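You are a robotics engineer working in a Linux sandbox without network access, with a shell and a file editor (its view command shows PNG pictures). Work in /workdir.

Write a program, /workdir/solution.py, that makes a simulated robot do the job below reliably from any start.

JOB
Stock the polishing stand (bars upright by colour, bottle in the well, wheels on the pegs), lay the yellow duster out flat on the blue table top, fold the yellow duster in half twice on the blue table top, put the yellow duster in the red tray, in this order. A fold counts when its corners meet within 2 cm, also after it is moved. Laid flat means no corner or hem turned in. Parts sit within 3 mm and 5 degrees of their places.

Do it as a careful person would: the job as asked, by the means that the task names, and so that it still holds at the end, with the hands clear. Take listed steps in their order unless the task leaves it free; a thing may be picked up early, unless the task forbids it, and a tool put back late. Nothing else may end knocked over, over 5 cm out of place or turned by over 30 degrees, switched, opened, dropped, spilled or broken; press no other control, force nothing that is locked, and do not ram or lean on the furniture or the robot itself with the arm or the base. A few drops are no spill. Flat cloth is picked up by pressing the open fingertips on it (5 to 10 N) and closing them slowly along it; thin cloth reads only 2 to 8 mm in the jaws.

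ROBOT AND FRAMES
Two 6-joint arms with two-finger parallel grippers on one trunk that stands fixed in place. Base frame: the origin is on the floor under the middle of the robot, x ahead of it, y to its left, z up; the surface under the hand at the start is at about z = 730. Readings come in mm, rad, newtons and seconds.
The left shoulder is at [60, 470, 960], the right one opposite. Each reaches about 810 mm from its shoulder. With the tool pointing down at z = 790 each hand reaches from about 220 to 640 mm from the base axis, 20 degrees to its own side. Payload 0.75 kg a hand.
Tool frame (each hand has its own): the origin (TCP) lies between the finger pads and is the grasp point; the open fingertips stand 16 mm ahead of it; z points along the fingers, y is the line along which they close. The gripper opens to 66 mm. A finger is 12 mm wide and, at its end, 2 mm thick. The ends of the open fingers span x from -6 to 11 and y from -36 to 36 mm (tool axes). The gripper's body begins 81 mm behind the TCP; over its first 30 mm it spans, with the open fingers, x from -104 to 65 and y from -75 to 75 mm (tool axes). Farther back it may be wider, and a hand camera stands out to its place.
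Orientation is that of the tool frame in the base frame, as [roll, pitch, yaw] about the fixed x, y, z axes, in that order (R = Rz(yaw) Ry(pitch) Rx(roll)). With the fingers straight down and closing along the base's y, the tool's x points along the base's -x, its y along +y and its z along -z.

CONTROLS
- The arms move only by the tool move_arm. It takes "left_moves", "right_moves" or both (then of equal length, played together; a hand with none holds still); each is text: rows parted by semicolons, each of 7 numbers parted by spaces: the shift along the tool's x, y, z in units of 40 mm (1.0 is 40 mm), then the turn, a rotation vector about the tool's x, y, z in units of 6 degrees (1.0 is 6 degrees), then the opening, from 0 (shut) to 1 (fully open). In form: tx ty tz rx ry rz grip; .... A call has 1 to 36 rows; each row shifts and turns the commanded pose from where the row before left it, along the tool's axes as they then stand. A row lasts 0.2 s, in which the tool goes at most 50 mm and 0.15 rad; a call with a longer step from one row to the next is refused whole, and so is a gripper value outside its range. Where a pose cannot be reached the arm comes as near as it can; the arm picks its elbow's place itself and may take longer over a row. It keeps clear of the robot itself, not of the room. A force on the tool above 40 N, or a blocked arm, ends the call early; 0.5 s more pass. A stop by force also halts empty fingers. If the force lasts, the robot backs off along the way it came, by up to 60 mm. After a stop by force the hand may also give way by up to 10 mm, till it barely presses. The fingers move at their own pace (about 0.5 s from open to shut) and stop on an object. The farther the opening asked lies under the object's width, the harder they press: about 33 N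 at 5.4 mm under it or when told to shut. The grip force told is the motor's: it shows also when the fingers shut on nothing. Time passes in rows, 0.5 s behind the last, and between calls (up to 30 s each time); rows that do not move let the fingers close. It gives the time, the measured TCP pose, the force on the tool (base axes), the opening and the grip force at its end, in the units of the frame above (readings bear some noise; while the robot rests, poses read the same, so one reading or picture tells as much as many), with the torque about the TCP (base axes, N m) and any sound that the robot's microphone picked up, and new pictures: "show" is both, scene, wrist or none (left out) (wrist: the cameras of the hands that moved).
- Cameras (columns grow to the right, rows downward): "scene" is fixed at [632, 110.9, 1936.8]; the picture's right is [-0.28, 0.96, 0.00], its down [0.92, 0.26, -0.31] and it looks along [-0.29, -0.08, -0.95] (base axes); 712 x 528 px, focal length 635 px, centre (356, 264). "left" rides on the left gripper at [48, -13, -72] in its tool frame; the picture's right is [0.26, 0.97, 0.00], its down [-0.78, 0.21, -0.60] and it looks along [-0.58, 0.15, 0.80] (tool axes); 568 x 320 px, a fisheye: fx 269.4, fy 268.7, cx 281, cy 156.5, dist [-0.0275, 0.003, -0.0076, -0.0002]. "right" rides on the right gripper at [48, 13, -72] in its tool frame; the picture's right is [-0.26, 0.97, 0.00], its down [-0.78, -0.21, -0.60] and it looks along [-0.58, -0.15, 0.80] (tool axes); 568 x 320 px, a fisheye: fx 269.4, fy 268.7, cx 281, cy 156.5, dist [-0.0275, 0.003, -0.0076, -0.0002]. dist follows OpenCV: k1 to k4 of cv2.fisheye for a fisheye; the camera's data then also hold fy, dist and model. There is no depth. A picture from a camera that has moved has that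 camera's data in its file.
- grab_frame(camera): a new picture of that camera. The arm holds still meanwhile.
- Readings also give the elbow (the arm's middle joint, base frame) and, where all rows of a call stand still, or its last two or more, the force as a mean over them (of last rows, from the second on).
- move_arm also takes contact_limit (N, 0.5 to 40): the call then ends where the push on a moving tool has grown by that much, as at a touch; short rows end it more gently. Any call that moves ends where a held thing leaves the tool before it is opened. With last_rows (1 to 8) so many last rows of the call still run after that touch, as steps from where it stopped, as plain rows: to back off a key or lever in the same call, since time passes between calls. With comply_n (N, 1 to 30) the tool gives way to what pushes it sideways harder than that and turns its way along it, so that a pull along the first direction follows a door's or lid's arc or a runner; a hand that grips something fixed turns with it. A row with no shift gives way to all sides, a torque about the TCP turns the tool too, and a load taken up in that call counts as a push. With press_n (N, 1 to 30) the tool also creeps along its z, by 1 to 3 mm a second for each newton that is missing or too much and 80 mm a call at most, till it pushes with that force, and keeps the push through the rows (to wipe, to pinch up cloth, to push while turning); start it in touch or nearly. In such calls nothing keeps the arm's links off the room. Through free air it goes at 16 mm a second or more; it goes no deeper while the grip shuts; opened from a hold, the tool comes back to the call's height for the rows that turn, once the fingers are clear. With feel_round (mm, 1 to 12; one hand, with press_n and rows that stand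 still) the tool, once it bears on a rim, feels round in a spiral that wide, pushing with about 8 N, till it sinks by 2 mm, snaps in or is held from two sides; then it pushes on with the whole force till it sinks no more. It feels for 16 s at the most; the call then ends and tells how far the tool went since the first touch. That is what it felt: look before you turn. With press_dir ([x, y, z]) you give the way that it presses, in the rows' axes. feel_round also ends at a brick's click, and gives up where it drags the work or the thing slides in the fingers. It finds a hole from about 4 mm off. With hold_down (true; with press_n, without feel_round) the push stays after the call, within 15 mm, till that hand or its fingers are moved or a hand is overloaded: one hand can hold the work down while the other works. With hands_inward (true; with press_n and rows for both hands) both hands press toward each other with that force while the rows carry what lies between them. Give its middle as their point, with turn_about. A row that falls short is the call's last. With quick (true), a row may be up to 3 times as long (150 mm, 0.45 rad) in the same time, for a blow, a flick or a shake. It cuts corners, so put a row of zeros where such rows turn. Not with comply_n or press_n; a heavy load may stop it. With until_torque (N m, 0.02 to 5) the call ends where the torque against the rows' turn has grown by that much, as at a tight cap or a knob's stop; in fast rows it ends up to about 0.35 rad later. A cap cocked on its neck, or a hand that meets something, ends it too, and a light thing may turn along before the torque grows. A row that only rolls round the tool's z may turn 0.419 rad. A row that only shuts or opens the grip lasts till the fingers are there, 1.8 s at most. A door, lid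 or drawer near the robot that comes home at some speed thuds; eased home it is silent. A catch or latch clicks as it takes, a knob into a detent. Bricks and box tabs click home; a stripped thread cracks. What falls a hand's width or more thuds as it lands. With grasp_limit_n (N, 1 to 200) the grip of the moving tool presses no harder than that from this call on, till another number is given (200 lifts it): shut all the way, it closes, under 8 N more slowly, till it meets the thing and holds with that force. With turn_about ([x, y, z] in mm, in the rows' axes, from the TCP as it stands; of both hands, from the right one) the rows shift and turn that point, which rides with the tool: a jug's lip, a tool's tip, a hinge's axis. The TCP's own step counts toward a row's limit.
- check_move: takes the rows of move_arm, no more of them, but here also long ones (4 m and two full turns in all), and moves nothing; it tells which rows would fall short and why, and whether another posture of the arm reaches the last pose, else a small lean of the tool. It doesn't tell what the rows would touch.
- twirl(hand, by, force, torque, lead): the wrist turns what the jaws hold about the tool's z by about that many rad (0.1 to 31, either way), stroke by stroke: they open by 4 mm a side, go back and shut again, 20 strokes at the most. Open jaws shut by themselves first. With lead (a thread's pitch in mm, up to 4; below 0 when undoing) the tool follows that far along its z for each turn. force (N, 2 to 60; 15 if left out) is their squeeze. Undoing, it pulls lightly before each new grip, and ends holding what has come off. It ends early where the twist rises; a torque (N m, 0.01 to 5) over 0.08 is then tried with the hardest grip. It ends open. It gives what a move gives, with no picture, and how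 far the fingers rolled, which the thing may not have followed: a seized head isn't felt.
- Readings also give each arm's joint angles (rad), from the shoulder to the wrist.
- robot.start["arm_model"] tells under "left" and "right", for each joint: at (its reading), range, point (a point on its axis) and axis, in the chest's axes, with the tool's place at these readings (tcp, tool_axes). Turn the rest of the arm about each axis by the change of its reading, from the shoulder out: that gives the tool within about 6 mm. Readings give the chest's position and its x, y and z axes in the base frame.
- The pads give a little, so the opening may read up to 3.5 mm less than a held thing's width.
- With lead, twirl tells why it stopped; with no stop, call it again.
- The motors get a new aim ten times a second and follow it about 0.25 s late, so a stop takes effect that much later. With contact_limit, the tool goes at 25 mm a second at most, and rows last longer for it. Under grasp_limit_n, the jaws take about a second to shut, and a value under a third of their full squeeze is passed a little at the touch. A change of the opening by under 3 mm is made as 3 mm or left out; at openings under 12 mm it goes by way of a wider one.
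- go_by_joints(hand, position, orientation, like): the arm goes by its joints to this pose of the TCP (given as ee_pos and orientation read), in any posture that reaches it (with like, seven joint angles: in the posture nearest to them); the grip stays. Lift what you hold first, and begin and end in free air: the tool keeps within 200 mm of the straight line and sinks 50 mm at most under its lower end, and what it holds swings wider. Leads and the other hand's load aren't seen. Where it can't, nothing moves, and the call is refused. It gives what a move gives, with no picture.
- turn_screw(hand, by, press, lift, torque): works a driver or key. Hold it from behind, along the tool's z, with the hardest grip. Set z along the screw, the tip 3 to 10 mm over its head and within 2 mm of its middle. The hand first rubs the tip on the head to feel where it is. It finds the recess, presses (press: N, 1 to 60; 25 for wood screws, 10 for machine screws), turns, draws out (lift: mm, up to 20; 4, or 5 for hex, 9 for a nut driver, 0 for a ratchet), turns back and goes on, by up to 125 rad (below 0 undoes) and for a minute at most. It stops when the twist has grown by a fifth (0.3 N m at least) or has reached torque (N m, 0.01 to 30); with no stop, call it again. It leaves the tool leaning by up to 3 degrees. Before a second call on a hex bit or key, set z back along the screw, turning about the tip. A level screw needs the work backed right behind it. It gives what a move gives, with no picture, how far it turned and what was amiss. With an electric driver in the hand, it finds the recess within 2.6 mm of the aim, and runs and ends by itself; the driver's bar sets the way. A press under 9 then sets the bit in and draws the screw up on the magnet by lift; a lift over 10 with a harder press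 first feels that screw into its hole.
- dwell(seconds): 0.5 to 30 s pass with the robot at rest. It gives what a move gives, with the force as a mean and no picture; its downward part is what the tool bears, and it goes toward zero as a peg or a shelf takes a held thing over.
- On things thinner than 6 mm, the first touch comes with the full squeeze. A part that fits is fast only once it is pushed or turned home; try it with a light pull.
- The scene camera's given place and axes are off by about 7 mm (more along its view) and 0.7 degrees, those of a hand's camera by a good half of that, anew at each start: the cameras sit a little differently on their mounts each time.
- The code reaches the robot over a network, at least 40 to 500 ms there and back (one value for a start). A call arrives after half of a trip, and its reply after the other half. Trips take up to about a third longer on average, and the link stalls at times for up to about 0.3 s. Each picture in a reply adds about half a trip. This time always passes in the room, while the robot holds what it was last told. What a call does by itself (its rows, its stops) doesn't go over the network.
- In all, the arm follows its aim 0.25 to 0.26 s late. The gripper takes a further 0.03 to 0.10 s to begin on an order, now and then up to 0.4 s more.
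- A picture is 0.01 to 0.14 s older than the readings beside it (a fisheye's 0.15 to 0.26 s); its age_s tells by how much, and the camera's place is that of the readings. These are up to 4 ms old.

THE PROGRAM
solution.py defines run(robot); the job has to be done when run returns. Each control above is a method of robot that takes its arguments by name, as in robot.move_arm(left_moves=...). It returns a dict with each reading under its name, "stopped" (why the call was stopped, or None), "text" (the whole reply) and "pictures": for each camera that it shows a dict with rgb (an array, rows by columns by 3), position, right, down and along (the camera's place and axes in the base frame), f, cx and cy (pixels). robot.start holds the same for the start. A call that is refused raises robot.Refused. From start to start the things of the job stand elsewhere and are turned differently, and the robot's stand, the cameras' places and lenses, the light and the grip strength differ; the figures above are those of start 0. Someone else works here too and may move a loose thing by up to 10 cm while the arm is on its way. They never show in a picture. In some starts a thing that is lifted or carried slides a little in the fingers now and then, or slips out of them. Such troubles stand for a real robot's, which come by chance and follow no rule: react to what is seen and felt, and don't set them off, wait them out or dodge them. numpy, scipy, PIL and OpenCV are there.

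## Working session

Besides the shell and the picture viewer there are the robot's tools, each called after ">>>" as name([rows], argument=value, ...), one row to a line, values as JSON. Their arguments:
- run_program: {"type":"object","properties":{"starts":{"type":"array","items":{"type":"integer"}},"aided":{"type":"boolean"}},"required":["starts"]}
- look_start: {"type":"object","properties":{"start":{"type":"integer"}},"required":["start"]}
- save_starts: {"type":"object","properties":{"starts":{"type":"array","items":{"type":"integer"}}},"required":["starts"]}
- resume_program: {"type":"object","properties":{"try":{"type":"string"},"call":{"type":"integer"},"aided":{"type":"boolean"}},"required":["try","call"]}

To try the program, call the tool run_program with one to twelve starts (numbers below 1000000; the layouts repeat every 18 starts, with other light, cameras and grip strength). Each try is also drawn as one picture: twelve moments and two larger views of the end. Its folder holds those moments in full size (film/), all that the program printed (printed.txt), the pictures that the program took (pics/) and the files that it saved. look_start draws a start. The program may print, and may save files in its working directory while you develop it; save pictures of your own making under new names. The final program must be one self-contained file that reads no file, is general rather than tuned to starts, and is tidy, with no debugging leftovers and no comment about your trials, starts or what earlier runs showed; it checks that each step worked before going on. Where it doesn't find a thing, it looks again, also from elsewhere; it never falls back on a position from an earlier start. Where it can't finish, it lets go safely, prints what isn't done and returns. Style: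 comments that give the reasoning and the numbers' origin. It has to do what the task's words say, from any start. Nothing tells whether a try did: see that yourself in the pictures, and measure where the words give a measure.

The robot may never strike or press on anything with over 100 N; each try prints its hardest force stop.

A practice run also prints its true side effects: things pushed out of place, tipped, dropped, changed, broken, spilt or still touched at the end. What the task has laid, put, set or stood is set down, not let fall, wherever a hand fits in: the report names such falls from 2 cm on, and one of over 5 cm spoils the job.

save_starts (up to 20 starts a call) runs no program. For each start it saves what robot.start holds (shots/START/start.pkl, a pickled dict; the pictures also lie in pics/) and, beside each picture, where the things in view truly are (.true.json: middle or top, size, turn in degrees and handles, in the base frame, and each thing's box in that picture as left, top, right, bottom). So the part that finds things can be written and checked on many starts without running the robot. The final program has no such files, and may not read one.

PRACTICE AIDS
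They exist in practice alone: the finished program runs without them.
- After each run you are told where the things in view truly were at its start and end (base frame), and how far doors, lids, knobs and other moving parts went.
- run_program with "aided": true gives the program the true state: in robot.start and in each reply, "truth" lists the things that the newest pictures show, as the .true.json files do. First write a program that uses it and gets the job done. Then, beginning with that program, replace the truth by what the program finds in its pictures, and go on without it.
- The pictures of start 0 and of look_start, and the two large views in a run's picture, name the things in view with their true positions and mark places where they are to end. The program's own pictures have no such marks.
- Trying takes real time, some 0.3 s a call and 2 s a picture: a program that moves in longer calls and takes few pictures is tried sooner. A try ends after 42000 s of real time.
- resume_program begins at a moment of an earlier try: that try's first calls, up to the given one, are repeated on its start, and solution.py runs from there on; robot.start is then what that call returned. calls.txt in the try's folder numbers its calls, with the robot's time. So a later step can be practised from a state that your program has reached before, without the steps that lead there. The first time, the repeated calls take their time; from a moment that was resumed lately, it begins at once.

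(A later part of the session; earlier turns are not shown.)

View /workdir/v/a.png

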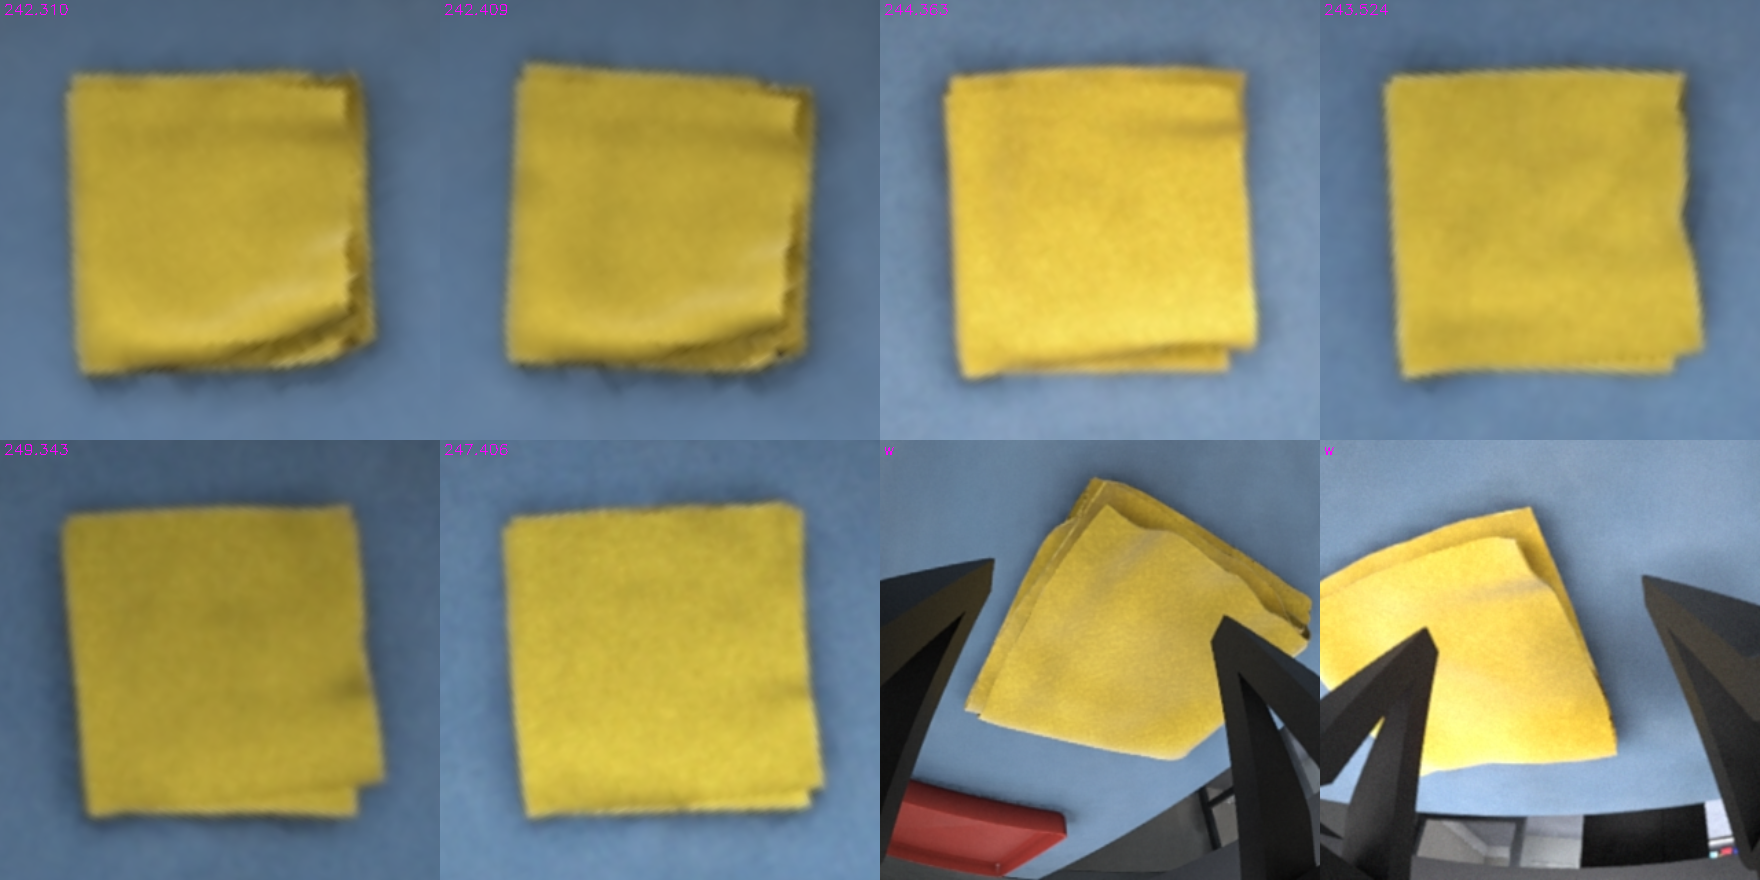

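```bash
cd /workdir && ls -t dev | grep -v '^t[0-9]' | head -40 | tr '\n' ' '; grep -h "CORNER" runs/16[79]_*/out.txt runs/17*/out.txt | cut -d']' -f2- | cut -c1-100 | awk '{print $1,$2}' | cut -c1-8 | sort | uniq -c | sort -rn | head -3; grep -h POINTED runs/173_*/out.txt | awk '{printf "%s ",$NF}'
```

```text
     15 CORNER f
     14 CORNER V
      5 CORNER i
18.08 24.81 12.69 16.45 13.71 22.89 10.87 14.51 30.31 30.93 
```

```bash
cd /workdir && ls -t sim | head -12 | tr '\n' ' '; wc -l sim/*.py | tail -30 | tr '\n' ' '; cat $(ls sim/cloth*.py sim/sim.py sim/model.py 2>/dev/null | head -1) | head -120
```

```text
a.txt b.txt st u1.py r7.py r6.py r5.py cl.py r4.py r1.py r3.py r2.py     9 sim/e2.py    10 sim/e3.py    12 sim/e4.py     9 sim/e5.py     3 sim/j1.py    21 sim/j10.py    33 sim/j11.py    14 sim/j12.py    14 sim/j13.py     4 sim/j2.py     8 sim/j3.py     8 sim/j4.py    16 sim/j5.py    19 sim/j6.py     5 sim/j7.py     3 sim/j8.py     3 sim/j9.py    35 sim/q1.py    29 sim/q2.py    25 sim/r1.py    29 sim/r2.py    16 sim/r3.py    22 sim/r4.py    31 sim/r5.py    12 sim/r6.py    26 sim/r7.py    85 sim/rig.py    25 sim/sweep.py    67 sim/u1.py   827 total 
```

```bash
cd /workdir && grep "CORNER" runs/16[79]_*/out.txt runs/17*/out.txt | cut -c6-230 | awk 'NR%5==1'; grep -l "CORNER" dev/t1*.py
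```

```text
167_start180/out.txt:[305 779s 1569w] CORNER flat [] [268.9, 228.6] [-0.687, 0.727]
167_start186/out.txt:[348 891s 2022w] CORNER flat [] [266.3, 252.7] [-0.707, 0.707]
167_start187/out.txt:[407 1007s 2391w] CORNER into_tray [403, 405, 407] [426.9, 292.1] [0.702, -0.712]
167_start190/out.txt:[318 732s 1748w] CORNER fold_second [314, 316, 318] [447.0, -6.3] [0.681, -0.732]
172_start231/out.txt:[421 1006s 1766w] CORNER VIEW [421] [592.9, -115.2] [0.762, -0.648] [2.5] [-0.84, 0]
173_start246/out.txt:[815 2228s 3152w] CORNER VIEW [815] [541.6, 179.7] [0.623, 0.782] [2.5] [-0.6981317007977318]
173_start251/out.txt:[930 2500s 3556w] CORNER VIEW [930] [572.8, 366.3] [0.714, 0.7] [2.5] [-0.6981317007977318]
dev/t114.py
```

```bash
cd /workdir && cat sim/cl.py; cat sim/r7.py | head -30; cat dev/t114.py | head -30; ls runs/167_start180/v30*.pkl; grep -c "CORNER flat \[[0-9]" runs/16*/out.txt | grep -v ':0'; grep -h "HEIGHT\|curl" runs/169*/out.txt | head -3
```

```text
"""my own rough model of the duster (numpy, guessed parameters) and two floating hands; mm, vertex mass 1"""
import os; os.environ['OMP_NUM_THREADS']=os.environ['OPENBLAS_NUM_THREADS']='1'
import sys; sys.path.insert(0,'/workdir/dev')
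import numpy as np, time, cv2, scipy.sparse as sp
from scipy.spatial.transform import Rotation
N=13; NV=N*N; G=9810.
def cr(u,v): return u[:,[1,2,0]]*v[:,[2,0,1]]-u[:,[2,0,1]]*v[:,[1,2,0]]
def dot(u,v): return np.einsum('ij,ij->i',u,v)
FV=np.array([(x,side*out,16-up) for side in (1,-1) for up in (0,75) for x in (-1.4-0.19*up,8.2+0.15*up) for out in (0,2+0.45*up)]); FS=np.repeat([1,-1],8)
FQ=[(0,1,3,2),(0,2,6,4),(1,3,7,5),(0,1,5,4),(2,3,7,6)]
FT=np.array([t for a,b,c,d in FQ for t in ((a,b,c),(a,c,d))]); FE=np.array([(0,1),(1,3),(3,2),(2,0),(0,4),(1,5),(2,6),(3,7)])
DEF=dict(dt=0.0008,mut=0.4,muc=0.5,muf=1.0,c=22.,yld=45.,tray=(400,425),ks=0.25,kd=0.25,kc=1.,air=0.5,b=0.,thick=2.5)
class Sim:
    def __init__(s,**k):
        P=s.P={**DEF,**k}; h=292/(N-1); g=(np.arange(N)-6)*h; s.x0=np.array([(x,y,0) for x in g for y in g])/1000
        s.tri=np.array([t for i in range(N-1) for j in range(N-1) for a in [i*N+j] for t in ((a,a+N,a+N+1),(a,a+N+1,a+1))]); E={}
        for t in s.tri:
            for i in range(3): E[t[i],t[(i+1)%3]]=t[(i+2)%3]
        s.H=np.array([(a,b,c,E[b,a]) for (a,b),c in E.items() if a<b and (b,a) in E]); s.E=np.array(sorted({tuple(sorted(e)) for e in E})); ne=len(s.E)
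        s.D=sp.csr_matrix((np.tile([-1.,1],ne),s.E.ravel(),np.arange(ne+1)*2),(ne,NV)); s.DT=s.D.T.tocsr(); s.L0=np.linalg.norm(s.D@s.x0,axis=1)*1000; s.L=s.L0.copy()
        s.ke=np.where(s.L0>h*1.1,P['kd'],P['ks'])
        L=np.linalg.norm(s.x0[s.H[:,0]]-s.x0[s.H[:,1]],axis=1)*1000; s.k=P['c']**3*G/h**2*L*L/(h*h)*2*P['dt']**2; s.rest=np.zeros(len(L)); s.th=np.zeros(len(L)); s.idx=(s.H.T[:,:,None]*3+np.arange(3)).ravel()
        tx,ty=P['tray']; rim=np.array([(tx+a*102.5,ty+b*102.5,z) for z in (-5,24) for a,b in ((1,1),(-1,1),(-1,-1),(1,-1))]); o=NV+32
        s.x=np.vstack([s.x0*1000,np.zeros((32,3)),rim]); s.v=np.zeros_like(s.x)      # v: mm per step
        s.AT=np.vstack([s.tri,*[FT+NV+8*i for i in range(4)],[(o+a,o+b,o+c) for i in range(4) for j in [(i+1)%4] for a,b,c in ((i,j,j+4),(i,j+4,i+4))]])
        s.AE=np.vstack([s.E,*[FE+NV+8*i for i in range(4)],[(o+4+i,o+4+(i+1)%4) for i in range(4)]]); V=np.arange(len(s.x))
        s.okVT=~(V[:,None,None]==s.AT).any(2)&((V[:,None]<NV)|(s.AT[:,0]<NV))
        s.okEE=~(s.E[:,None,:,None]==s.AE[None,:,None,:]).any((2,3))&(np.arange(ne)[:,None]<np.arange(len(s.AE)))
        s.aim={}; s.ext={}; s.kick=0; s.pins={}; s.ids=np.zeros(0,int); s.n=s.T=np.zeros((0,3)); s.xb=None; s.count=0; s.TT=np.zeros((NV,2)); s.fb=0
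        for n,y in (('left',1),('right',-1)): s.put(n,np.array([0,1000.*y,500]),np.eye(3),66)
    def X(s): return s.x[:NV].copy()
    def setX(s,X): s.x[:NV]=X; s.v[:]=0; s.xb=None; s.L=np.linalg.norm(s.D@X,axis=1)
    def bend(s):
        a,b,c,d=(s.x[s.H[:,i]] for i in range(4)); e=b-a; ca=c-a; da=d-a; n1=cr(e,ca); n2=cr(da,e); l2=dot(e,e); l=np.sqrt(l2)
        th=np.arctan2(dot(cr(n2,n1),e)/l,dot(n1,n2)); dth=(th-s.th+np.pi)%(2*np.pi)-np.pi; s.th=th=s.th+dth
        y=np.radians(s.P['yld']); s.rest=np.clip(s.rest,np.minimum(th,3.1)-y,np.maximum(th,-3.1)+y)
        T=-s.k*(th-s.rest+s.P['b']*th+dth*1.5+6*(th-th.clip(-3.04,3.04)))
        g1=n1*(T*l/np.maximum(dot(n1,n1),5e4))[:,None]; g2=n2*(T*l/np.maximum(dot(n2,n2),5e4))[:,None]; gb=-(dot(ca,e)/l2)[:,None]*g1-(dot(da,e)/l2)[:,None]*g2
        s.fb=np.bincount(s.idx,np.concatenate([-g1-g2-gb,gb,g1,g2]).ravel(),3*NV).reshape(-1,3)-s.v[:NV]*s.P['air']*s.P['dt']; s.fb[:,2]-=G*s.P['dt']**2*(1-s.kick)
    def broad(s):
        x=s.x.astype(np.float32); s.xb=s.x.copy(); m=7; T=x[s.AT]; lo,hi=T.min(1)-m,T.max(1)+m; ok=s.okVT.copy()
        for k in range(3): ok&=(x[:,None,k]>lo[:,k])&(x[:,None,k]<hi[:,k])
        s.vt=np.nonzero(ok); T=x[s.AE]; lo,hi=T.min(1)-m/2,T.max(1)+m/2; ok=s.okEE.copy(); ne=len(s.E)
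        for k in range(3): ok&=(hi[:ne,None,k]>lo[:,k])&(lo[:ne,None,k]<hi[:,k])
        i,j=np.nonzero(ok); a=x[s.E[i,0]]; u=x[s.E[i,1]]-a; c=x[s.AE[j,0]]; w=x[s.AE[j,1]]-c; r=a-c; A,B,C,D,E=dot(u,u),dot(u,w),dot(w,w),dot(u,r),dot(w,r)
        p=((B*E-C*D)/(A*C-B*B+1)).clip(0,1); q=((B*p+E)/C).clip(0,1); p=((B*q-D)/A).clip(0,1); d=r+p[:,None]*u-q[:,None]*w; k=dot(d,d)<m*m; s.ee=i[k],j[k]
    def narrow(s):
        x=s.x
        if s.xb is None or np.abs(x-s.xb).max()>3.5: s.broad()
        i,j=s.vt; t=s.AT[j]; a=x[t[:,0]]; u=x[t[:,1]]-a; w=x[t[:,2]]-a; r=x[i]-a; A,B,C,D,E=dot(u,u),dot(u,w),dot(w,w),dot(u,r),dot(w,r); det=A*C-B*B+1e-6
        p=(C*D-B*E)/det; q=(A*E-B*D)/det; k=np.flatnonzero((p>-.02)&(q>-.02)&(p+q<1.02)); p,q=p[k],q[k]
        I1=np.c_[i[k],t[k]]; W1=np.c_[np.ones(len(k)),p+q-1,-p,-q]; n1=cr(u[k],w[k]); id1=i[k]*1000+j[k]
        i,j=s.ee; a=x[s.E[i,0]]; u=x[s.E[i,1]]-a; c=x[s.AE[j,0]]; w=x[s.AE[j,1]]-c; r=a-c; A,B,C,D,E=dot(u,u),dot(u,w),dot(w,w),dot(u,r),dot(w,r); det=A*C-B*B+1e-6
        p=(B*E-C*D)/det; q=(A*E-B*D)/det; k=np.flatnonzero((p>0)&(p<1)&(q>0)&(q<1)&(det>0.06*A*C)); p,q=p[k],q[k]
        I=np.vstack([I1,np.c_[s.E[i[k]],s.AE[j[k]]]]); W=np.vstack([W1,np.c_[1-p,p,q-1,-q]]); n=np.vstack([n1,cr(u[k],w[k])]); ids=np.r_[id1,1000000+i[k]*1000+j[k]]
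        n/=np.sqrt(dot(n,n))[:,None]+1e-9; gap=dot(n,np.einsum('ij,ijk->ik',W,x[I])); sign=np.sign(gap); T=np.zeros_like(n)
        if len(s.ids):
            at=np.searchsorted(s.ids,ids).clip(0,len(s.ids)-1); old=s.ids[at]==ids; sign[old]=np.sign(dot(s.n[at[old]],n[old])); T[old]=s.T[at[old]]
        gap*=sign; k=(gap<5)&(gap>-2.5); I,W=I[k],W[k]; s.n=(n*sign[:,None])[k]; s.ids=ids[k]; s.T=T[k]; rigid=(I>=NV).any(1)
        s.W=sp.csr_matrix((W.ravel(),I.ravel(),np.arange(len(I)+1)*4),(len(I),len(x))); s.WT=s.W.T
        s.thick=np.where(rigid,1.0,s.P['thick']); s.mu=np.where((I>=NV+32).any(1),s.P.get('mur',s.P['mut']),np.where(rigid,s.P['muf'],s.P['muc']))
        aW=np.abs(W)*(I<NV); load=np.bincount(I.ravel(),(aW*aW.sum(1)[:,None]).ravel(),len(x)); s.kk=np.minimum(0.2,0.9/(load[I].max(1,initial=0)+1e-6))[:,None]
    def step(s):
        P=s.P; x,v=s.x,s.v; s.count+=1
        if s.xb is None or s.count>=s.next: s.narrow(); s.next=s.count+int(np.clip(1.2/(np.abs(v).max()+1e-6),3,24))
        if s.count%3==0: s.bend()
        e=s.D@x[:NV]; L=np.sqrt(dot(e,e)); dl=L-s.L0; f=s.fb-s.DT@(e*((s.ke*np.maximum(dl,dl*P['kc'])+0.08*(L-s.L))/L)[:,None]); s.L=L
        if len(s.ids):
            u=s.W@v; un=dot(u,s.n); pen=s.thick-dot(s.W@x,s.n); Nf=np.maximum(0,pen-0.5*un)*(pen>0); ut=u-un[:,None]*s.n; T=s.T+ut
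            T*=np.minimum(1,s.mu*Nf/(np.sqrt(dot(T,T))+1e-12))[:,None]; f+=(s.WT@(s.kk*(Nf[:,None]*s.n-1.5*T+0.5*s.T)))[:NV]; s.T=T
        pen=1.25-x[:NV,2]; Nf=np.maximum(0,pen-0.7*v[:NV,2])*(pen>0); T=s.TT+v[:NV,:2]; T*=np.minimum(1,P['mut']*Nf/(np.hypot(T[:,0],T[:,1])+1e-12))[:,None]; f[:,2]+=0.25*Nf; f[:,:2]-=0.15*(1.7*T-0.7*s.TT); s.TT=T
        v[:NV]+=f
        for n,(vs,W,Wi,A) in s.pins.items():
            h=s.sl(n); v[vs]+=(Wi@(0.25*(A@x[h]-W@x[vs])+0.6*(A@v[h]-W@v[vs]))).clip(-1.5,1.5)
        x+=v
    def sl(s,n): o=NV+16*(n=='right'); return slice(o,o+16)
    def fix(s,n,items):
        if not items: s.pins.pop(n,None); return
        vs=np.unique([s.tri[t] for t,*_ in items]); W=np.zeros((len(items),len(vs))); A=np.zeros((len(items),16))
        for i,(t,b,loc,side) in enumerate(items):
            W[i,np.searchsorted(vs,s.tri[t])]=b
            for k,sd in enumerate((1,-1)): A[i,8*k:8*k+8]=np.r_[loc,1]@np.linalg.pinv(np.c_[FV[8*k:8*k+8],np.ones(8)])*(0.5 if side==0 else side==sd)
        s.pins[n]=vs,W,W.T@np.linalg.inv(W@W.T+0.05*np.eye(len(W))),A
    def cast(s,o,u):
        """(distance, triangle, weights) of the layers on a line"""
        T=s.X()[s.tri]; A=np.stack([T[:,1]-T[:,0],T[:,2]-T[:,0],np.tile(-u,(len(T),1))],2); ok=np.abs(np.linalg.det(A))>1; A[~ok]=np.eye(3)
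        r=np.linalg.solve(A,(o-T[:,0])[...,None])[...,0]; hit=ok&(r[:,0]>=0)&(r[:,1]>=0)&(r[:,:2].sum(1)<1)
        return sorted([(r[t,2],t,(1-r[t,0]-r[t,1],r[t,0],r[t,1])) for t in np.flatnonzero(hit)],key=lambda h:h[0])
    def under(s,n,p,R,w):
        out=[]
        for side in (1,-1):
            for x in (-1.4,8.2):
                o=p+R@(x,side*(w/2+1),16); o[2]=0; out.append((side,o,s.cast(o,np.array([0,0,1.]))))
        return out
    def clamp(s,n):
        p,R,w=s.hand(n); items=[]; layers=0; s.ext.pop(n,0)
        for x,z in ((-1.4,14),(8.2,14),(3.4,6),(3.4,-2),(11,-12)):
            hits=[h for h in s.cast(p+R@(x,0,z),R[:,1]) if abs(h[0])<w/2+3]; layers=max(layers,len(hits))
            items+=[(t,b,(x,(i-(len(hits)-1)/2)*2.4,z),0) for i,(_,t,b) in enumerate(hits)]
        s.fix(n,items); return layers
    def hand(s,n): a=s.aim[n]; return a[0]*1000,a[1],a[2]*1000
    def verts(s,p,R,w,n=None): return (FV+np.outer(FS*w/2,(0,1,0))+np.outer(2.5*(FS==s.ext.get(n,0)),(0,0,1)))@R.T+p
    def put(s,n,p,R,w): s.aim[n]=[p/1000,R.copy(),w/1000]; s.x[s.sl(n)]=s.verts(p,R,w); s.v[s.sl(n)]=0; s.xb=None
    def row(s,goals,T=0.2):
        m=max(1,round(T/0.04)); k=int(T/m/s.P['dt']); was={n:s.verts(*s.hand(n),n) for n in s.aim}
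        for n,(p,R,w) in goals.items(): s.aim[n]=[p/1000,R.copy(),w/1000]
        for j in range(m):
            for n in s.aim: s.v[s.sl(n)]=(was[n]+(j+1)/m*(s.verts(*s.hand(n),n)-was[n])-s.x[s.sl(n)])/k*(0.27 if s.lag and n in s.pins else 1)
            s.next=0
            for i in range(k): s.step()
        s.v[NV:]=0
    lag=False
    def save(s): return dict(x=s.X(),rest=s.rest.copy(),th=s.th.copy())
    def load(s,S): s.setX(S['x']); s.rest=S['rest'].copy(); s.th=S['th'].copy(); s.pins={}; s.ids=np.zeros(0,int)
    def corners(s): return s.X()[[0,N*(N-1),N*N-1,N-1]]
"""fold 1 with standing near corners"""
import r5
from r5 import *
LAYS.update({
 'step':[(155,H+14,25),(155,H-7,25),None,(145,118,25),(85,112,25),(55,92,25),(25,60,25),(3,25,25),(0,20,25)],
 'long':[(215,H+14,25),(215,H-7,25),None,(170,120,25),(100,105,25),(61,81,25),(28,48,25),(3,23,25),(0,20,25)],
 'long2':[(215,H+14,25),(215,H-7,25),None,(180,110,25),(100,90,25),(61,70,25),(28,45,25),(3,23,25),(0,20,25)],
 'ramp':[(215,H+14,25),(215,H-7,25),None,(100,90,25),(28,45,25),(3,23,25),(0,20,25)],
 'low':[(215,H+14,25),(215,H-7,25),None,(170,100,25),(120,50,25),(60,30,25),(0,20,25)],
 'high':[(155,H+14,25),(155,H-7,25),None,(145,112,25),(60,102,25),(25,65,25),(3,25,25),(0,20,25)],
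 })
for n in (155,185,215,250):
    LAYS['a%d'%n]=[(n,H+14,25),(n,H-9,25),None,(50,92,25),(22,56,25),(3,24,25),(0,20,25)]
    LAYS['b%d'%n]=[(n,H+14,25),(n,H-9,25),None,(36,74,25),(18,50,25),(3,24,25),(0,20,25)]
_h=r5.hung
def hung(k):
    r,P=_h(k); g=np.random.default_rng(k+99); kind=1+(k//2)%2; ang=g.uniform(70,100); idx=[0,N*(N-1),N*N-1,N-1]
    c=[c for c in (1,3) if r.F[idx[c],0]<0][0]; r.crease(c,kind,SIGN*ang); r.s.P['air']=15; r.s.row({},0.6); r.s.P['air']=.5
    X=r.s.X(); P['c']='%s kind %d ang %d out %d c %d'%('L4' if r.F[idx[c],1]>0 else 'L1',kind,ang,X[idx[c],0]-r.end[0]-70,P['c']); return r,P
SIGN=1
r5.hung=hung
if __name__=='__main__':
    film=[] if len(sys.argv)>3 else None
    for k in eval(sys.argv[1]):
        o=[trial(k,n,film) for n in sys.argv[2].split(',')]; P=o[0][0]; print(k,P['c'],P['mut'],P['mur'],' | '.join(x[1] for x in o),round(time.time()-T0),flush=True)
    if film: show(film,10,.5,out='/workdir/v/%s.png'%sys.argv[3])
"""corner heights from the wrist views"""
from dry import *
import glob,re,pickle,ast,sys
tiles=[]
for d in sorted(glob.glob('/workdir/runs/167_*')):
    for l in open(d+'/out.txt'):
        m=re.search(r'CORNER (\S+) (\[.*?\]) (\[.*?\]) (\[.*?\])',l)
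        if not m: continue
        ns,c,out=(np.array(ast.literal_eval(m.group(k))) for k in (2,3,4))
        if not len(ns): continue
        T=[];E=[]
        for n in ns:
            v=load(d+'/v%03d.pkl'%n); o=cloth_in(v,0).outline; o=o[norm(o-c)<50]; T.append(((o-c)@out).max(initial=-99)); E.append(v.pose.p)
            g=np.array([[[c[0]+i,c[1]+j,730] for j in np.arange(-50,50,.6)] for i in np.arange(-50,50,.6)])-np.r_[25*out,0]
            im=v.colours(v.project(g.reshape(-1,3))).reshape(167,167,3); tiles.append(np.ascontiguousarray((im*235/np.percentile(im,99)).clip(0,255).astype(np.uint8)))
        a=np.array([t for t in v.truth if t['name']=='yellow duster'][0]['own_corners'])-(*c,730); a=a[norm(a[:,:2])<120]
        cv2.putText(tiles[-3],d[-3:]+m.group(1)[:6],(2,12),0,.45,(255,255,255),1)
        H=lambda i,j:(T[i]-T[j])/((E[j]-E[i])[:2]@out+T[i]-T[j])*(E[i][2]-730)
        print(d[-3:],m.group(1),np.round(T,1),'h %.1f %.1f | %.1f'%(H(0,1),H(1,2),H(0,2)),'eye',round(E[0][2]-730),'true',[(round(p[:2]@out),round(p[2])) for p in a])
tiles+=[tiles[0]*0]*(-len(tiles)%9)
cv2.imwrite('/workdir/v/b.png',np.vstack([np.hstack(tiles[i:i+9]) for i in range(0,len(tiles),9)])[...,::-1])
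runs/167_start180/v305.pkl
runs/167_start184/out.txt:1
runs/167_start188/out.txt:1
runs/167_start192/out.txt:1
[448 1209s 2033w] HEIGHTS [6.5 7.3] [4.9 5.6] true [17.  1.  4.  1.]
[283 607s 804w] HEIGHTS [ 6.6 10.6] [10.2  3.2] true [ 1. 12. 11.  5.]
[336 761s 1137w] HEIGHTS [ 5.6 10.8] [7.7 3.3] true [11.  2.  6.  4.]
```

```bash
cd /workdir/dev && cat > t165.py <<'E'
from off import *
import re
lib.note=lambda *a:None
R=[];tiles=[]
for d in sorted(glob.glob('/workdir/runs/17[23]_*')):
    last=None
    for l in open(d+'/out.txt'):
        if l.strip().endswith('] FLAT'):
            n=int(l[1:].split()[0]); v=load(d+'/v%03d.pkl'%n); c=cloth_in(v); a=np.array([t for t in v.truth if t['name']=='yellow duster'][0]['own_corners'])-(0,0,730)
            if last is not None and np.abs(a[:,2]-last).max()<2: continue
            last=a[:,2]; q=c.quad(); sh=c.shortfalls()
            for k in range(4):
                i=norm(a[:,:2]-q[k]).argmin(); out=unit(q[k]-q.mean(0)); t=((v.pose.p[:2]-q[k])@out)/(v.pose.p[2]-730)
                R.append((i%2,a[i,2],sh[k],(q[k]-a[i,:2])@out,cross(out,a[i,:2]-q[k]),t))
R=np.array(R)
for soft in (0,1):
    for lo,hi in ((0,3),(3,7.5),(7.5,11.5),(11.5,17.5),(17.5,40)):
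        r=R[(R[:,0]==soft)&(R[:,1]>=lo)&(R[:,1]<hi)]
        if len(r): print(soft,lo,len(r),'short',np.percentile(r[:,2],[5,25,50,75,95]),'in',np.percentile(r[:,3],[5,25,50,75,95]),'side',np.percentile(abs(r[:,4]),[50,90]))
E
python3 t165.py; cd ../sim; grep -n "def crease" -A8 rig.py; grep -n "def snap\|def draw\|def render" -A8 rig.py | head -30
```

```text
0 0 72 short [2.3 3.5 4.5 6.1 8.4] in [-2.7 -0.2  1.9  3.1  6.6] side [2.6 6.8]
0 3 29 short [1.3 2.3 3.4 4.3 7.4] in [-3.1 -1.8  2.1  4.4  8.4] side [1.9 4.8]
0 7.5 12 short [1.8 2.5 3.  4.6 5.8] in [-8.7 -0.5  1.5  4.8  6.2] side [2.2 4.7]
0 11.5 8 short [1.4 2.3 3.7 5.2 7.1] in [-2.1 -1.   0.9  7.9 12.9] side [ 4.8 11.1]
0 17.5 1 short [4. 4. 4. 4. 4.] in [8.4 8.4 8.4 8.4 8.4] side [4.9 4.9]
1 0 54 short [ 2.6  4.3  5.6  7.4 11.7] in [-2.4  0.9  3.5  5.3 16. ] side [2.3 6.5]
1 3 15 short [ 1.6  3.5  6.3  7.2 10.4] in [-2.8 -0.   3.3  4.6 11.3] side [2.2 5.8]
1 7.5 11 short [ 3.7  5.2  6.8  9.8 10.8] in [ 1.9  2.4  3.5  9.4 15.5] side [1.7 3.2]
1 11.5 36 short [ 2.8  5.3  7.6  8.7 11. ] in [ 0.6  4.8  8.1 11.6 13.4] side [2.9 9.4]
1 17.5 6 short [ 5.   6.8  8.8 10.9 12.9] in [ 7.2 10.5 11.1 13.6 18.1] side [ 3.3 15.4]
36:    def crease(r,corner,kind,angle):
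37-        """a set that makes a corner stand up"""
38-        s=r.s; ij=np.array(np.divmod(s.H[:,:2],N)).transpose(1,2,0); d=np.abs(ij-[(0,0),(N-1,0),(N-1,N-1),(0,N-1)][corner]); k=d.sum(2)
39-        if corner%2: s.rest[(k==kind).all(1)]=angle*DEG
40-        else: s.rest[(d.max(2)==kind).all(1)]=0.8*angle*DEG; s.rest[(d[...,0]==d[...,1]).all(1)&(d.max((1,2))<=kind)]=0*angle*DEG
41-    def snap(r,**k): r.film.append(draw(r.s,**{**r.view,**k}))
42-    def park(r,*arms):
43-        for a in arms or r.w.arms: r.s.put(a.name,np.array([0,1000. if a.name=='left' else -1000,500]),DOWN,66); a.width=a.opening=66; r.s.pins.pop(a.name,None); r.held.pop(a.name,None)
44-    def fly(r,arm,goal,opening=None,**k):
16:def draw(s,X=None,az=35,el=28,scale=1.5,centre=None,size=(420,300),hands=True):
17-    X=s.X() if X is None else X; c=(X.min(0)+X.max(0))/2 if centre is None else centre; e=np.array([np.cos(az*DEG)*np.cos(el*DEG),np.sin(az*DEG)*np.cos(el*DEG),np.sin(el*DEG)]); r=unit(np.cross(UP,e)); u=np.cross(e,r)
18-    pr=lambda P:np.c_[(P-c)@r*scale+size[0]/2,-(P-c)@u*scale+size[1]/2,(P-c)@e]; V=pr(X); im=np.full((size[1],size[0],3),(120,140,170),np.uint8); zb=np.full(im.shape[:2],-1e9); L=unit(np.array([.3,-.4,.85]))
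19-    for t in s.tri:
20-        A=V[t]; x0,y0=np.floor(A[:,:2].min(0)).astype(int).clip(0); x1,y1=np.minimum(np.ceil(A[:,:2].max(0)).astype(int)+1,size); M=np.c_[A[:,:2],np.ones(3)]
21-        if x1<=x0 or y1<=y0 or abs(np.linalg.det(M))<1: continue
22-        yy,xx=np.mgrid[y0:y1,x0:x1]; b=np.dstack([xx,yy,np.ones_like(xx)])@np.linalg.inv(M); z=b@A[:,2]; m=(b.min(2)>=-1e-6)&(z>zb[y0:y1,x0:x1])
23-        n=unit(np.cross(X[t[1]]-X[t[0]],X[t[2]]-X[t[0]])); col=np.array((250,215,60) if n@e>0 else (250,150,70))*(0.62+0.38*(n@L)*np.sign(n@e))
24-        zb[y0:y1,x0:x1][m]=z[m]; im[y0:y1,x0:x1][m]=(col*np.where(b.min(2)[m]<0.025,0.8,1)[:,None]).astype(np.uint8)
--
41:    def snap(r,**k): r.film.append(draw(r.s,**{**r.view,**k}))
42-    def park(r,*arms):
43-        for a in arms or r.w.arms: r.s.put(a.name,np.array([0,1000. if a.name=='left' else -1000,500]),DOWN,66); a.width=a.opening=66; r.s.pins.pop(a.name,None); r.held.pop(a.name,None)
44-    def fly(r,arm,goal,opening=None,**k):
45-        arm.width=arm.opening=arm.opening if opening is None else opening; r.s.put(arm.name,goal.p-Z,goal.R,arm.width); arm.read_q=arm.solve(goal)-arm.offset
46-    def press(r,arm,force,way):
47-        s,n,P=r.s,arm.name,arm.pose; w=s.hand(n)[2]; U=s.under(n,P.p-Z,P.R,w); tipz=[(P.p-Z+P.R@(x,side*(w/2+1),16))[2] for side in (1,-1) for x in (-1.4,8.2)]
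48-        if n in r.held: U=[(side,o,[h for h in hits if h[0]<z+1]) for (side,o,hits),z in zip(U,tipz)]
49-        gaps=np.array([z-(1+1.5*len(h) if h else 0) for z,(_,_,h) in zip(tipz,U)]); P=P.raised(-gaps.min()); gaps-=gaps.min()
```

```bash
cd /workdir/sim && cat > d1.py <<'E'
"""uncurl a standing corner"""
from rig import *
import copy
OUT=np.array([1,-1,0])/2**.5; CI=N*(N-1); HEAD=np.arctan2(1,1)
def fresh(rest,c,muf=1.,kc=1.):
    s=Sim(c=c,yld=85.,air=15,muf=muf,kc=kc,tray=(900,900)); X=s.X(); X[:,2]=1.25; s.setX(X)
    ij=np.array(np.divmod(s.H[:,:2],N)).transpose(1,2,0); k=np.abs(ij-(N-1,0)).sum(2); s.hi=np.flatnonzero((k==1).all(1))[0]; s.rest[s.hi]=rest*DEG
    s.row({},0.6); s.P['air']=3; return s
def P(u,z,pitch=0,side=0):
    q=tips_at(np.array([146,-146,0.])-(17.2+u)*OUT+z*UP+side*np.cross(UP,OUT),HEAD,0,pitch*DEG); return q.p,q.R
def state(s):
    r=np.degrees(s.rest); o=np.delete(r,s.hi); t=s.X()[CI]; return 'z%d in%d rest%d other%d/%d'%(t[2],(np.array([146,-146,0])-t)@OUT,r[s.hi],o.min(),o.max())
def grip(s,u,z,film=None):
    s.put('left',*P(u,z),36)
    for w in (28,20,13,7,2.2): s.row({'left':(*P(u,z),w)},0.12)
    if film is not None: film.append(draw(s,az=45,el=8,scale=2.6,centre=np.array([110,-110,35.])))
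    return s.clamp('left')
def arc(s,u,z,stations,film=None):
    S=[(u,z,0)]+[(u+a,b,c) for a,b,c in stations]; S=S+S[-2::-1]
    for a,b in zip(S,S[1:]):
        s.row({'left':(*P(*b),2.2)},max(.12,np.hypot(a[0]-b[0],a[1]-b[1])/130))
        if film is not None: film.append(draw(s,az=45,el=8,scale=2.6,centre=np.array([110,-110,35.])))
    s.pins.pop('left',0); s.row({'left':(*P(u,z),44)},0.2); s.row({'left':(*P(u,z+40),44)},0.3)
if __name__=='__main__':
    t0=time.time()
    for c in (10,12,14,16): print(c,[state(fresh(r,c)) for r in (85,70)],time.time()-t0)
E
python3 d1.py; cd ..; grep -h "\] pressed" runs/173_*/out.txt | sed 's/\[ */ /g; s/\]/ /g' | awk '{print $5, $8}' | python3 -c "
import sys,numpy as np
d={}
for l in sys.stdin: a,b=l.split(); d.setdefault(a,[]).append(float(b)-730)
for k,v in d.items(): print(k,np.percentile(v,[5,25,50,75,95]))"
```

```text
10 ['z1 in0 rest85 other0/0', 'z1 in0 rest70 other0/0'] 0.3868088722229004
12 ['z1 in0 rest85 other0/0', 'z1 in0 rest70 other0/0'] 0.733039379119873
14 ['z14 in6 rest85 other0/0', 'z7 in1 rest70 other0/0'] 0.9515829086303711
16 ['z17 in13 rest85 other0/0', 'z13 in4 rest70 other0/0'] 1.1782474517822266
left [0.66 1.6  2.6  3.8  6.04]
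right [1.5   3.    4.    5.325 7.7  ]
```

```bash
cd /workdir/sim && cat > d2.py <<'E'
from d1 import *
t0=time.time(); film=[]
A={'low':[(8,25,0),(35,48,0),(70,45,0),(100,18,0)],'mid':[(8,25,0),(35,48,0),(70,48,0),(95,30,0)],'short':[(6,20,0),(25,36,0),(50,34,0),(68,18,0)],
   'high':[(8,25,0),(35,52,0),(70,58,0),(110,45,0)],'tilt20':[(8,25,0),(35,48,10),(70,48,20),(90,36,20)],'tilt35':[(8,25,0),(35,48,20),(75,52,35)]}
for name,st in A.items():
    s=fresh(85,14.2); f=film if name in('low','tilt20') else None; n=grip(s,-1,4,f); arc(s,-1,4,st,f); print(name,n,state(s),round(time.time()-t0))
    if f is not None: f.append(draw(s,az=45,el=8,scale=2.6,centre=np.array([110,-110,35.])))
show(film,5,.8)
for rest in (85,73):
  for z in (3,7):
    for u in (-10,-6,-2,2,6,10):
        s=fresh(rest,14.2); n=grip(s,u,z); arc(s,u,z,A['low'] if n else []); print(rest,z,u,n,state(s))
print(time.time()-t0)
E
python3 d2.py
```

```text
low 1 z1 in0 rest7 other0/87 1
mid 1 z1 in0 rest23 other0/79 3
short 1 z1 in0 rest14 other0/79 4
high 1 z1 in0 rest37 other0/22 6
tilt20 1 z1 in0 rest14 other0/61 7
tilt35 1 z1 in0 rest25 other0/17 8
85 3 -10 0 z43 in-14 rest85 other0/0
85 3 -6 1 z1 in-3 rest6 other0/86
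85 3 -2 1 z1 in0 rest7 other0/87
85 3 2 1 z1 in1 rest13 other0/86
85 3 6 1 z1 in6 rest10 other0/86
85 3 10 1 z43 in5 rest10 other0/86
85 7 -10 1 z47 in-14 rest-29 other0/37
85 7 -6 1 z1 in0 rest-7 other0/38
85 7 -2 1 z1 in0 rest3 other0/87
85 7 2 1 z1 in1 rest5 other0/86
85 7 6 1 z1 in2 rest14 other-9/87
85 7 10 1 z47 in5 rest3 other0/85
73 3 -10 0 z43 in-14 rest73 other0/0
73 3 -6 1 z43 in-10 rest-10 other0/42
73 3 -2 1 z1 in0 rest8 other0/86
73 3 2 1 z1 in1 rest13 other0/86
73 3 6 1 z43 in1 rest9 other0/86
73 3 10 1 z46 in0 rest-32 other0/86
73 7 -10 0 z8 in1 rest73 other0/0
73 7 -6 0 z47 in-10 rest73 other0/0
73 7 -2 1 z1 in0 rest3 other0/87
73 7 2 1 z1 in1 rest5 other0/86
73 7 6 0 z2 in8 rest73 other-88/0
73 7 10 0 z8 in1 rest73 other0/0
30.616695404052734
```

View /workdir/v/a.png

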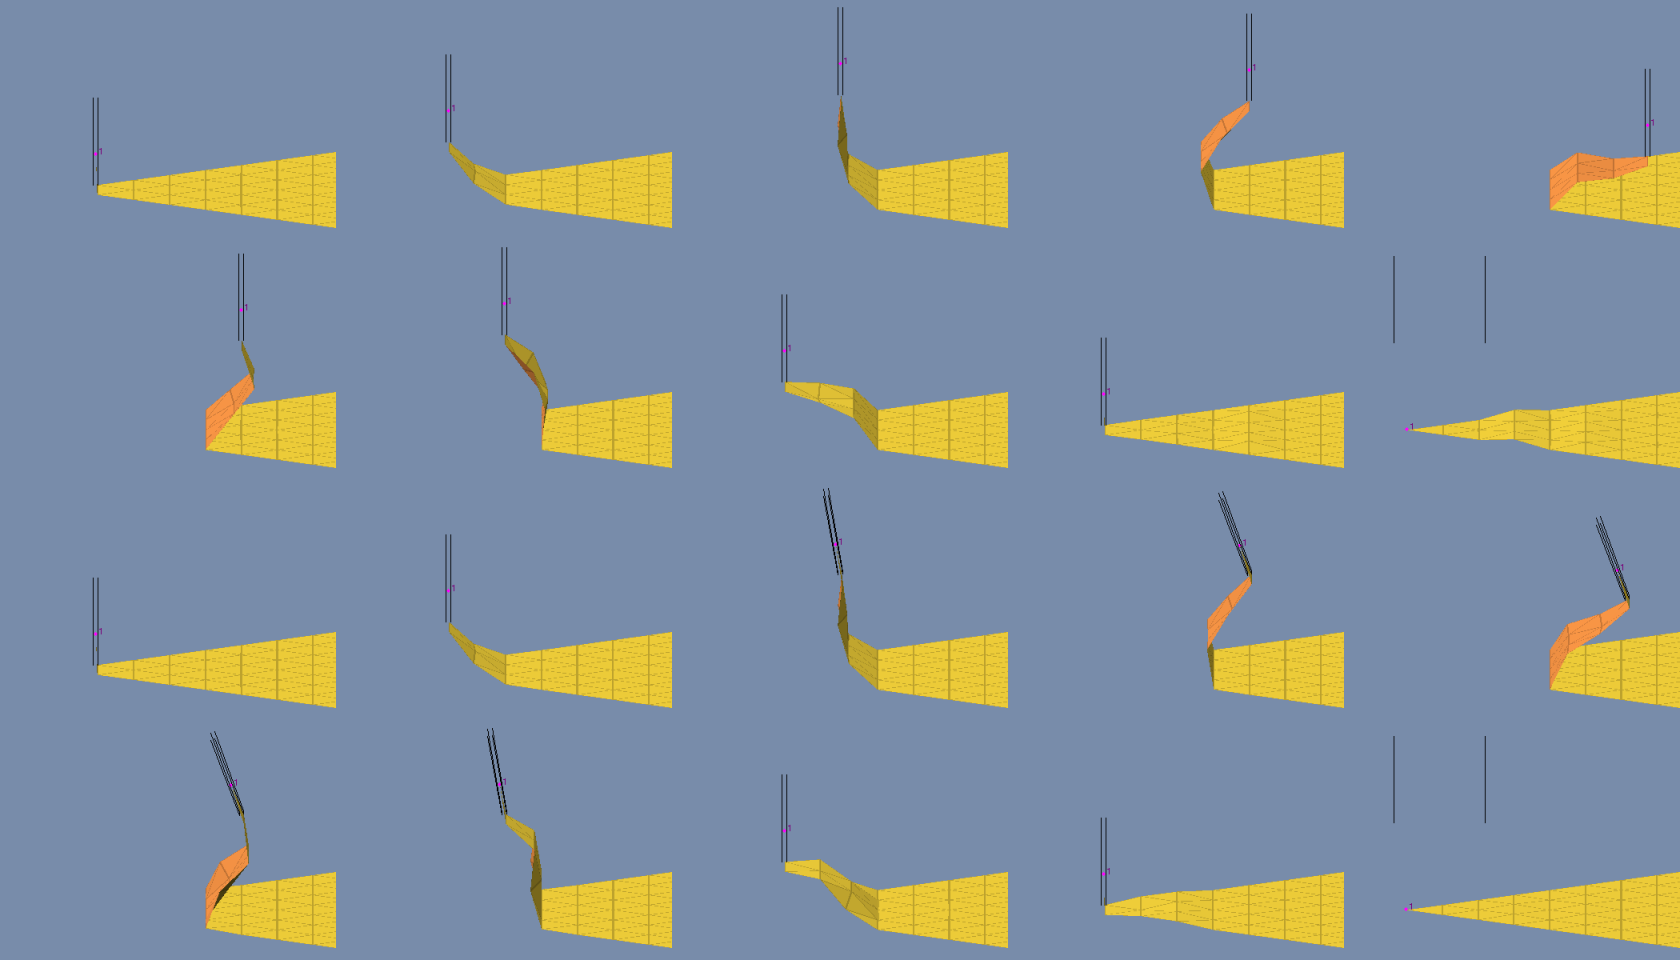

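```bash
cd /workdir/sim && cat > d3.py <<'E'
from d1 import *
t0=time.time()
def A(u,z,p): return [(6,25,0),(.33*u,z+2,.3*p),(.66*u,z+10,.7*p),(u,z,p)]
L=[(110,45,0),(125,50,0),(140,55,0),(140,45,0),(100,50,0),(90,50,20),(110,50,20),(125,55,20),(60,50,40),(80,50,40),(100,55,40),(125,55,40),(125,50,-15)]
for a in L[int(sys.argv[1])::2]:
    o=[]
    for c,z in ((14.2,3),(16,6)):
        s=fresh(85,c); n=grip(s,-1,z); arc(s,-1,z,A(*a)); o.append(state(s))
    print(a,o)
E
python3 d3.py 0 & python3 d3.py 1; wait
```

```text
(125, 50, 0) ['z1 in0 rest48 other0/66', 'z2 in0 rest41 other0/65']
(140, 45, 0) ['z1 in0 rest35 other-7/61', 'z1 in0 rest33 other0/57']
(90, 50, 20) ['z1 in0 rest29 other0/25', 'z1 in0 rest20 other0/17']
(125, 55, 20) ['z1 in0 rest30 other0/45', 'z1 in0 rest27 other0/52']
(80, 50, 40) ['z1 in0 rest14 other0/23', 'z1 in0 rest5 other0/7']
(125, 55, 40) ['z1 in0 rest9 other0/44', 'z1 in0 rest6 other0/48']
(110, 45, 0) ['z1 in0 rest40 other0/24', 'z1 in0 rest31 other0/22']
(140, 55, 0) ['z1 in0 rest48 other0/36', 'z2 in0 rest42 other0/26']
(100, 50, 0) ['z1 in0 rest44 other0/15', 'z2 in0 rest37 other0/16']
(110, 50, 20) ['z1 in0 rest24 other0/8', 'z1 in0 rest17 other0/5']
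(60, 50, 40) ['z1 in0 rest25 other0/0', 'z1 in0 rest18 other0/0']
(100, 55, 40) ['z1 in0 rest9 other0/0', 'z1 in0 rest4 other0/0']
(125, 50, -15) ['z4 in0 rest62 other0/65', 'z6 in1 rest52 other0/68']
```

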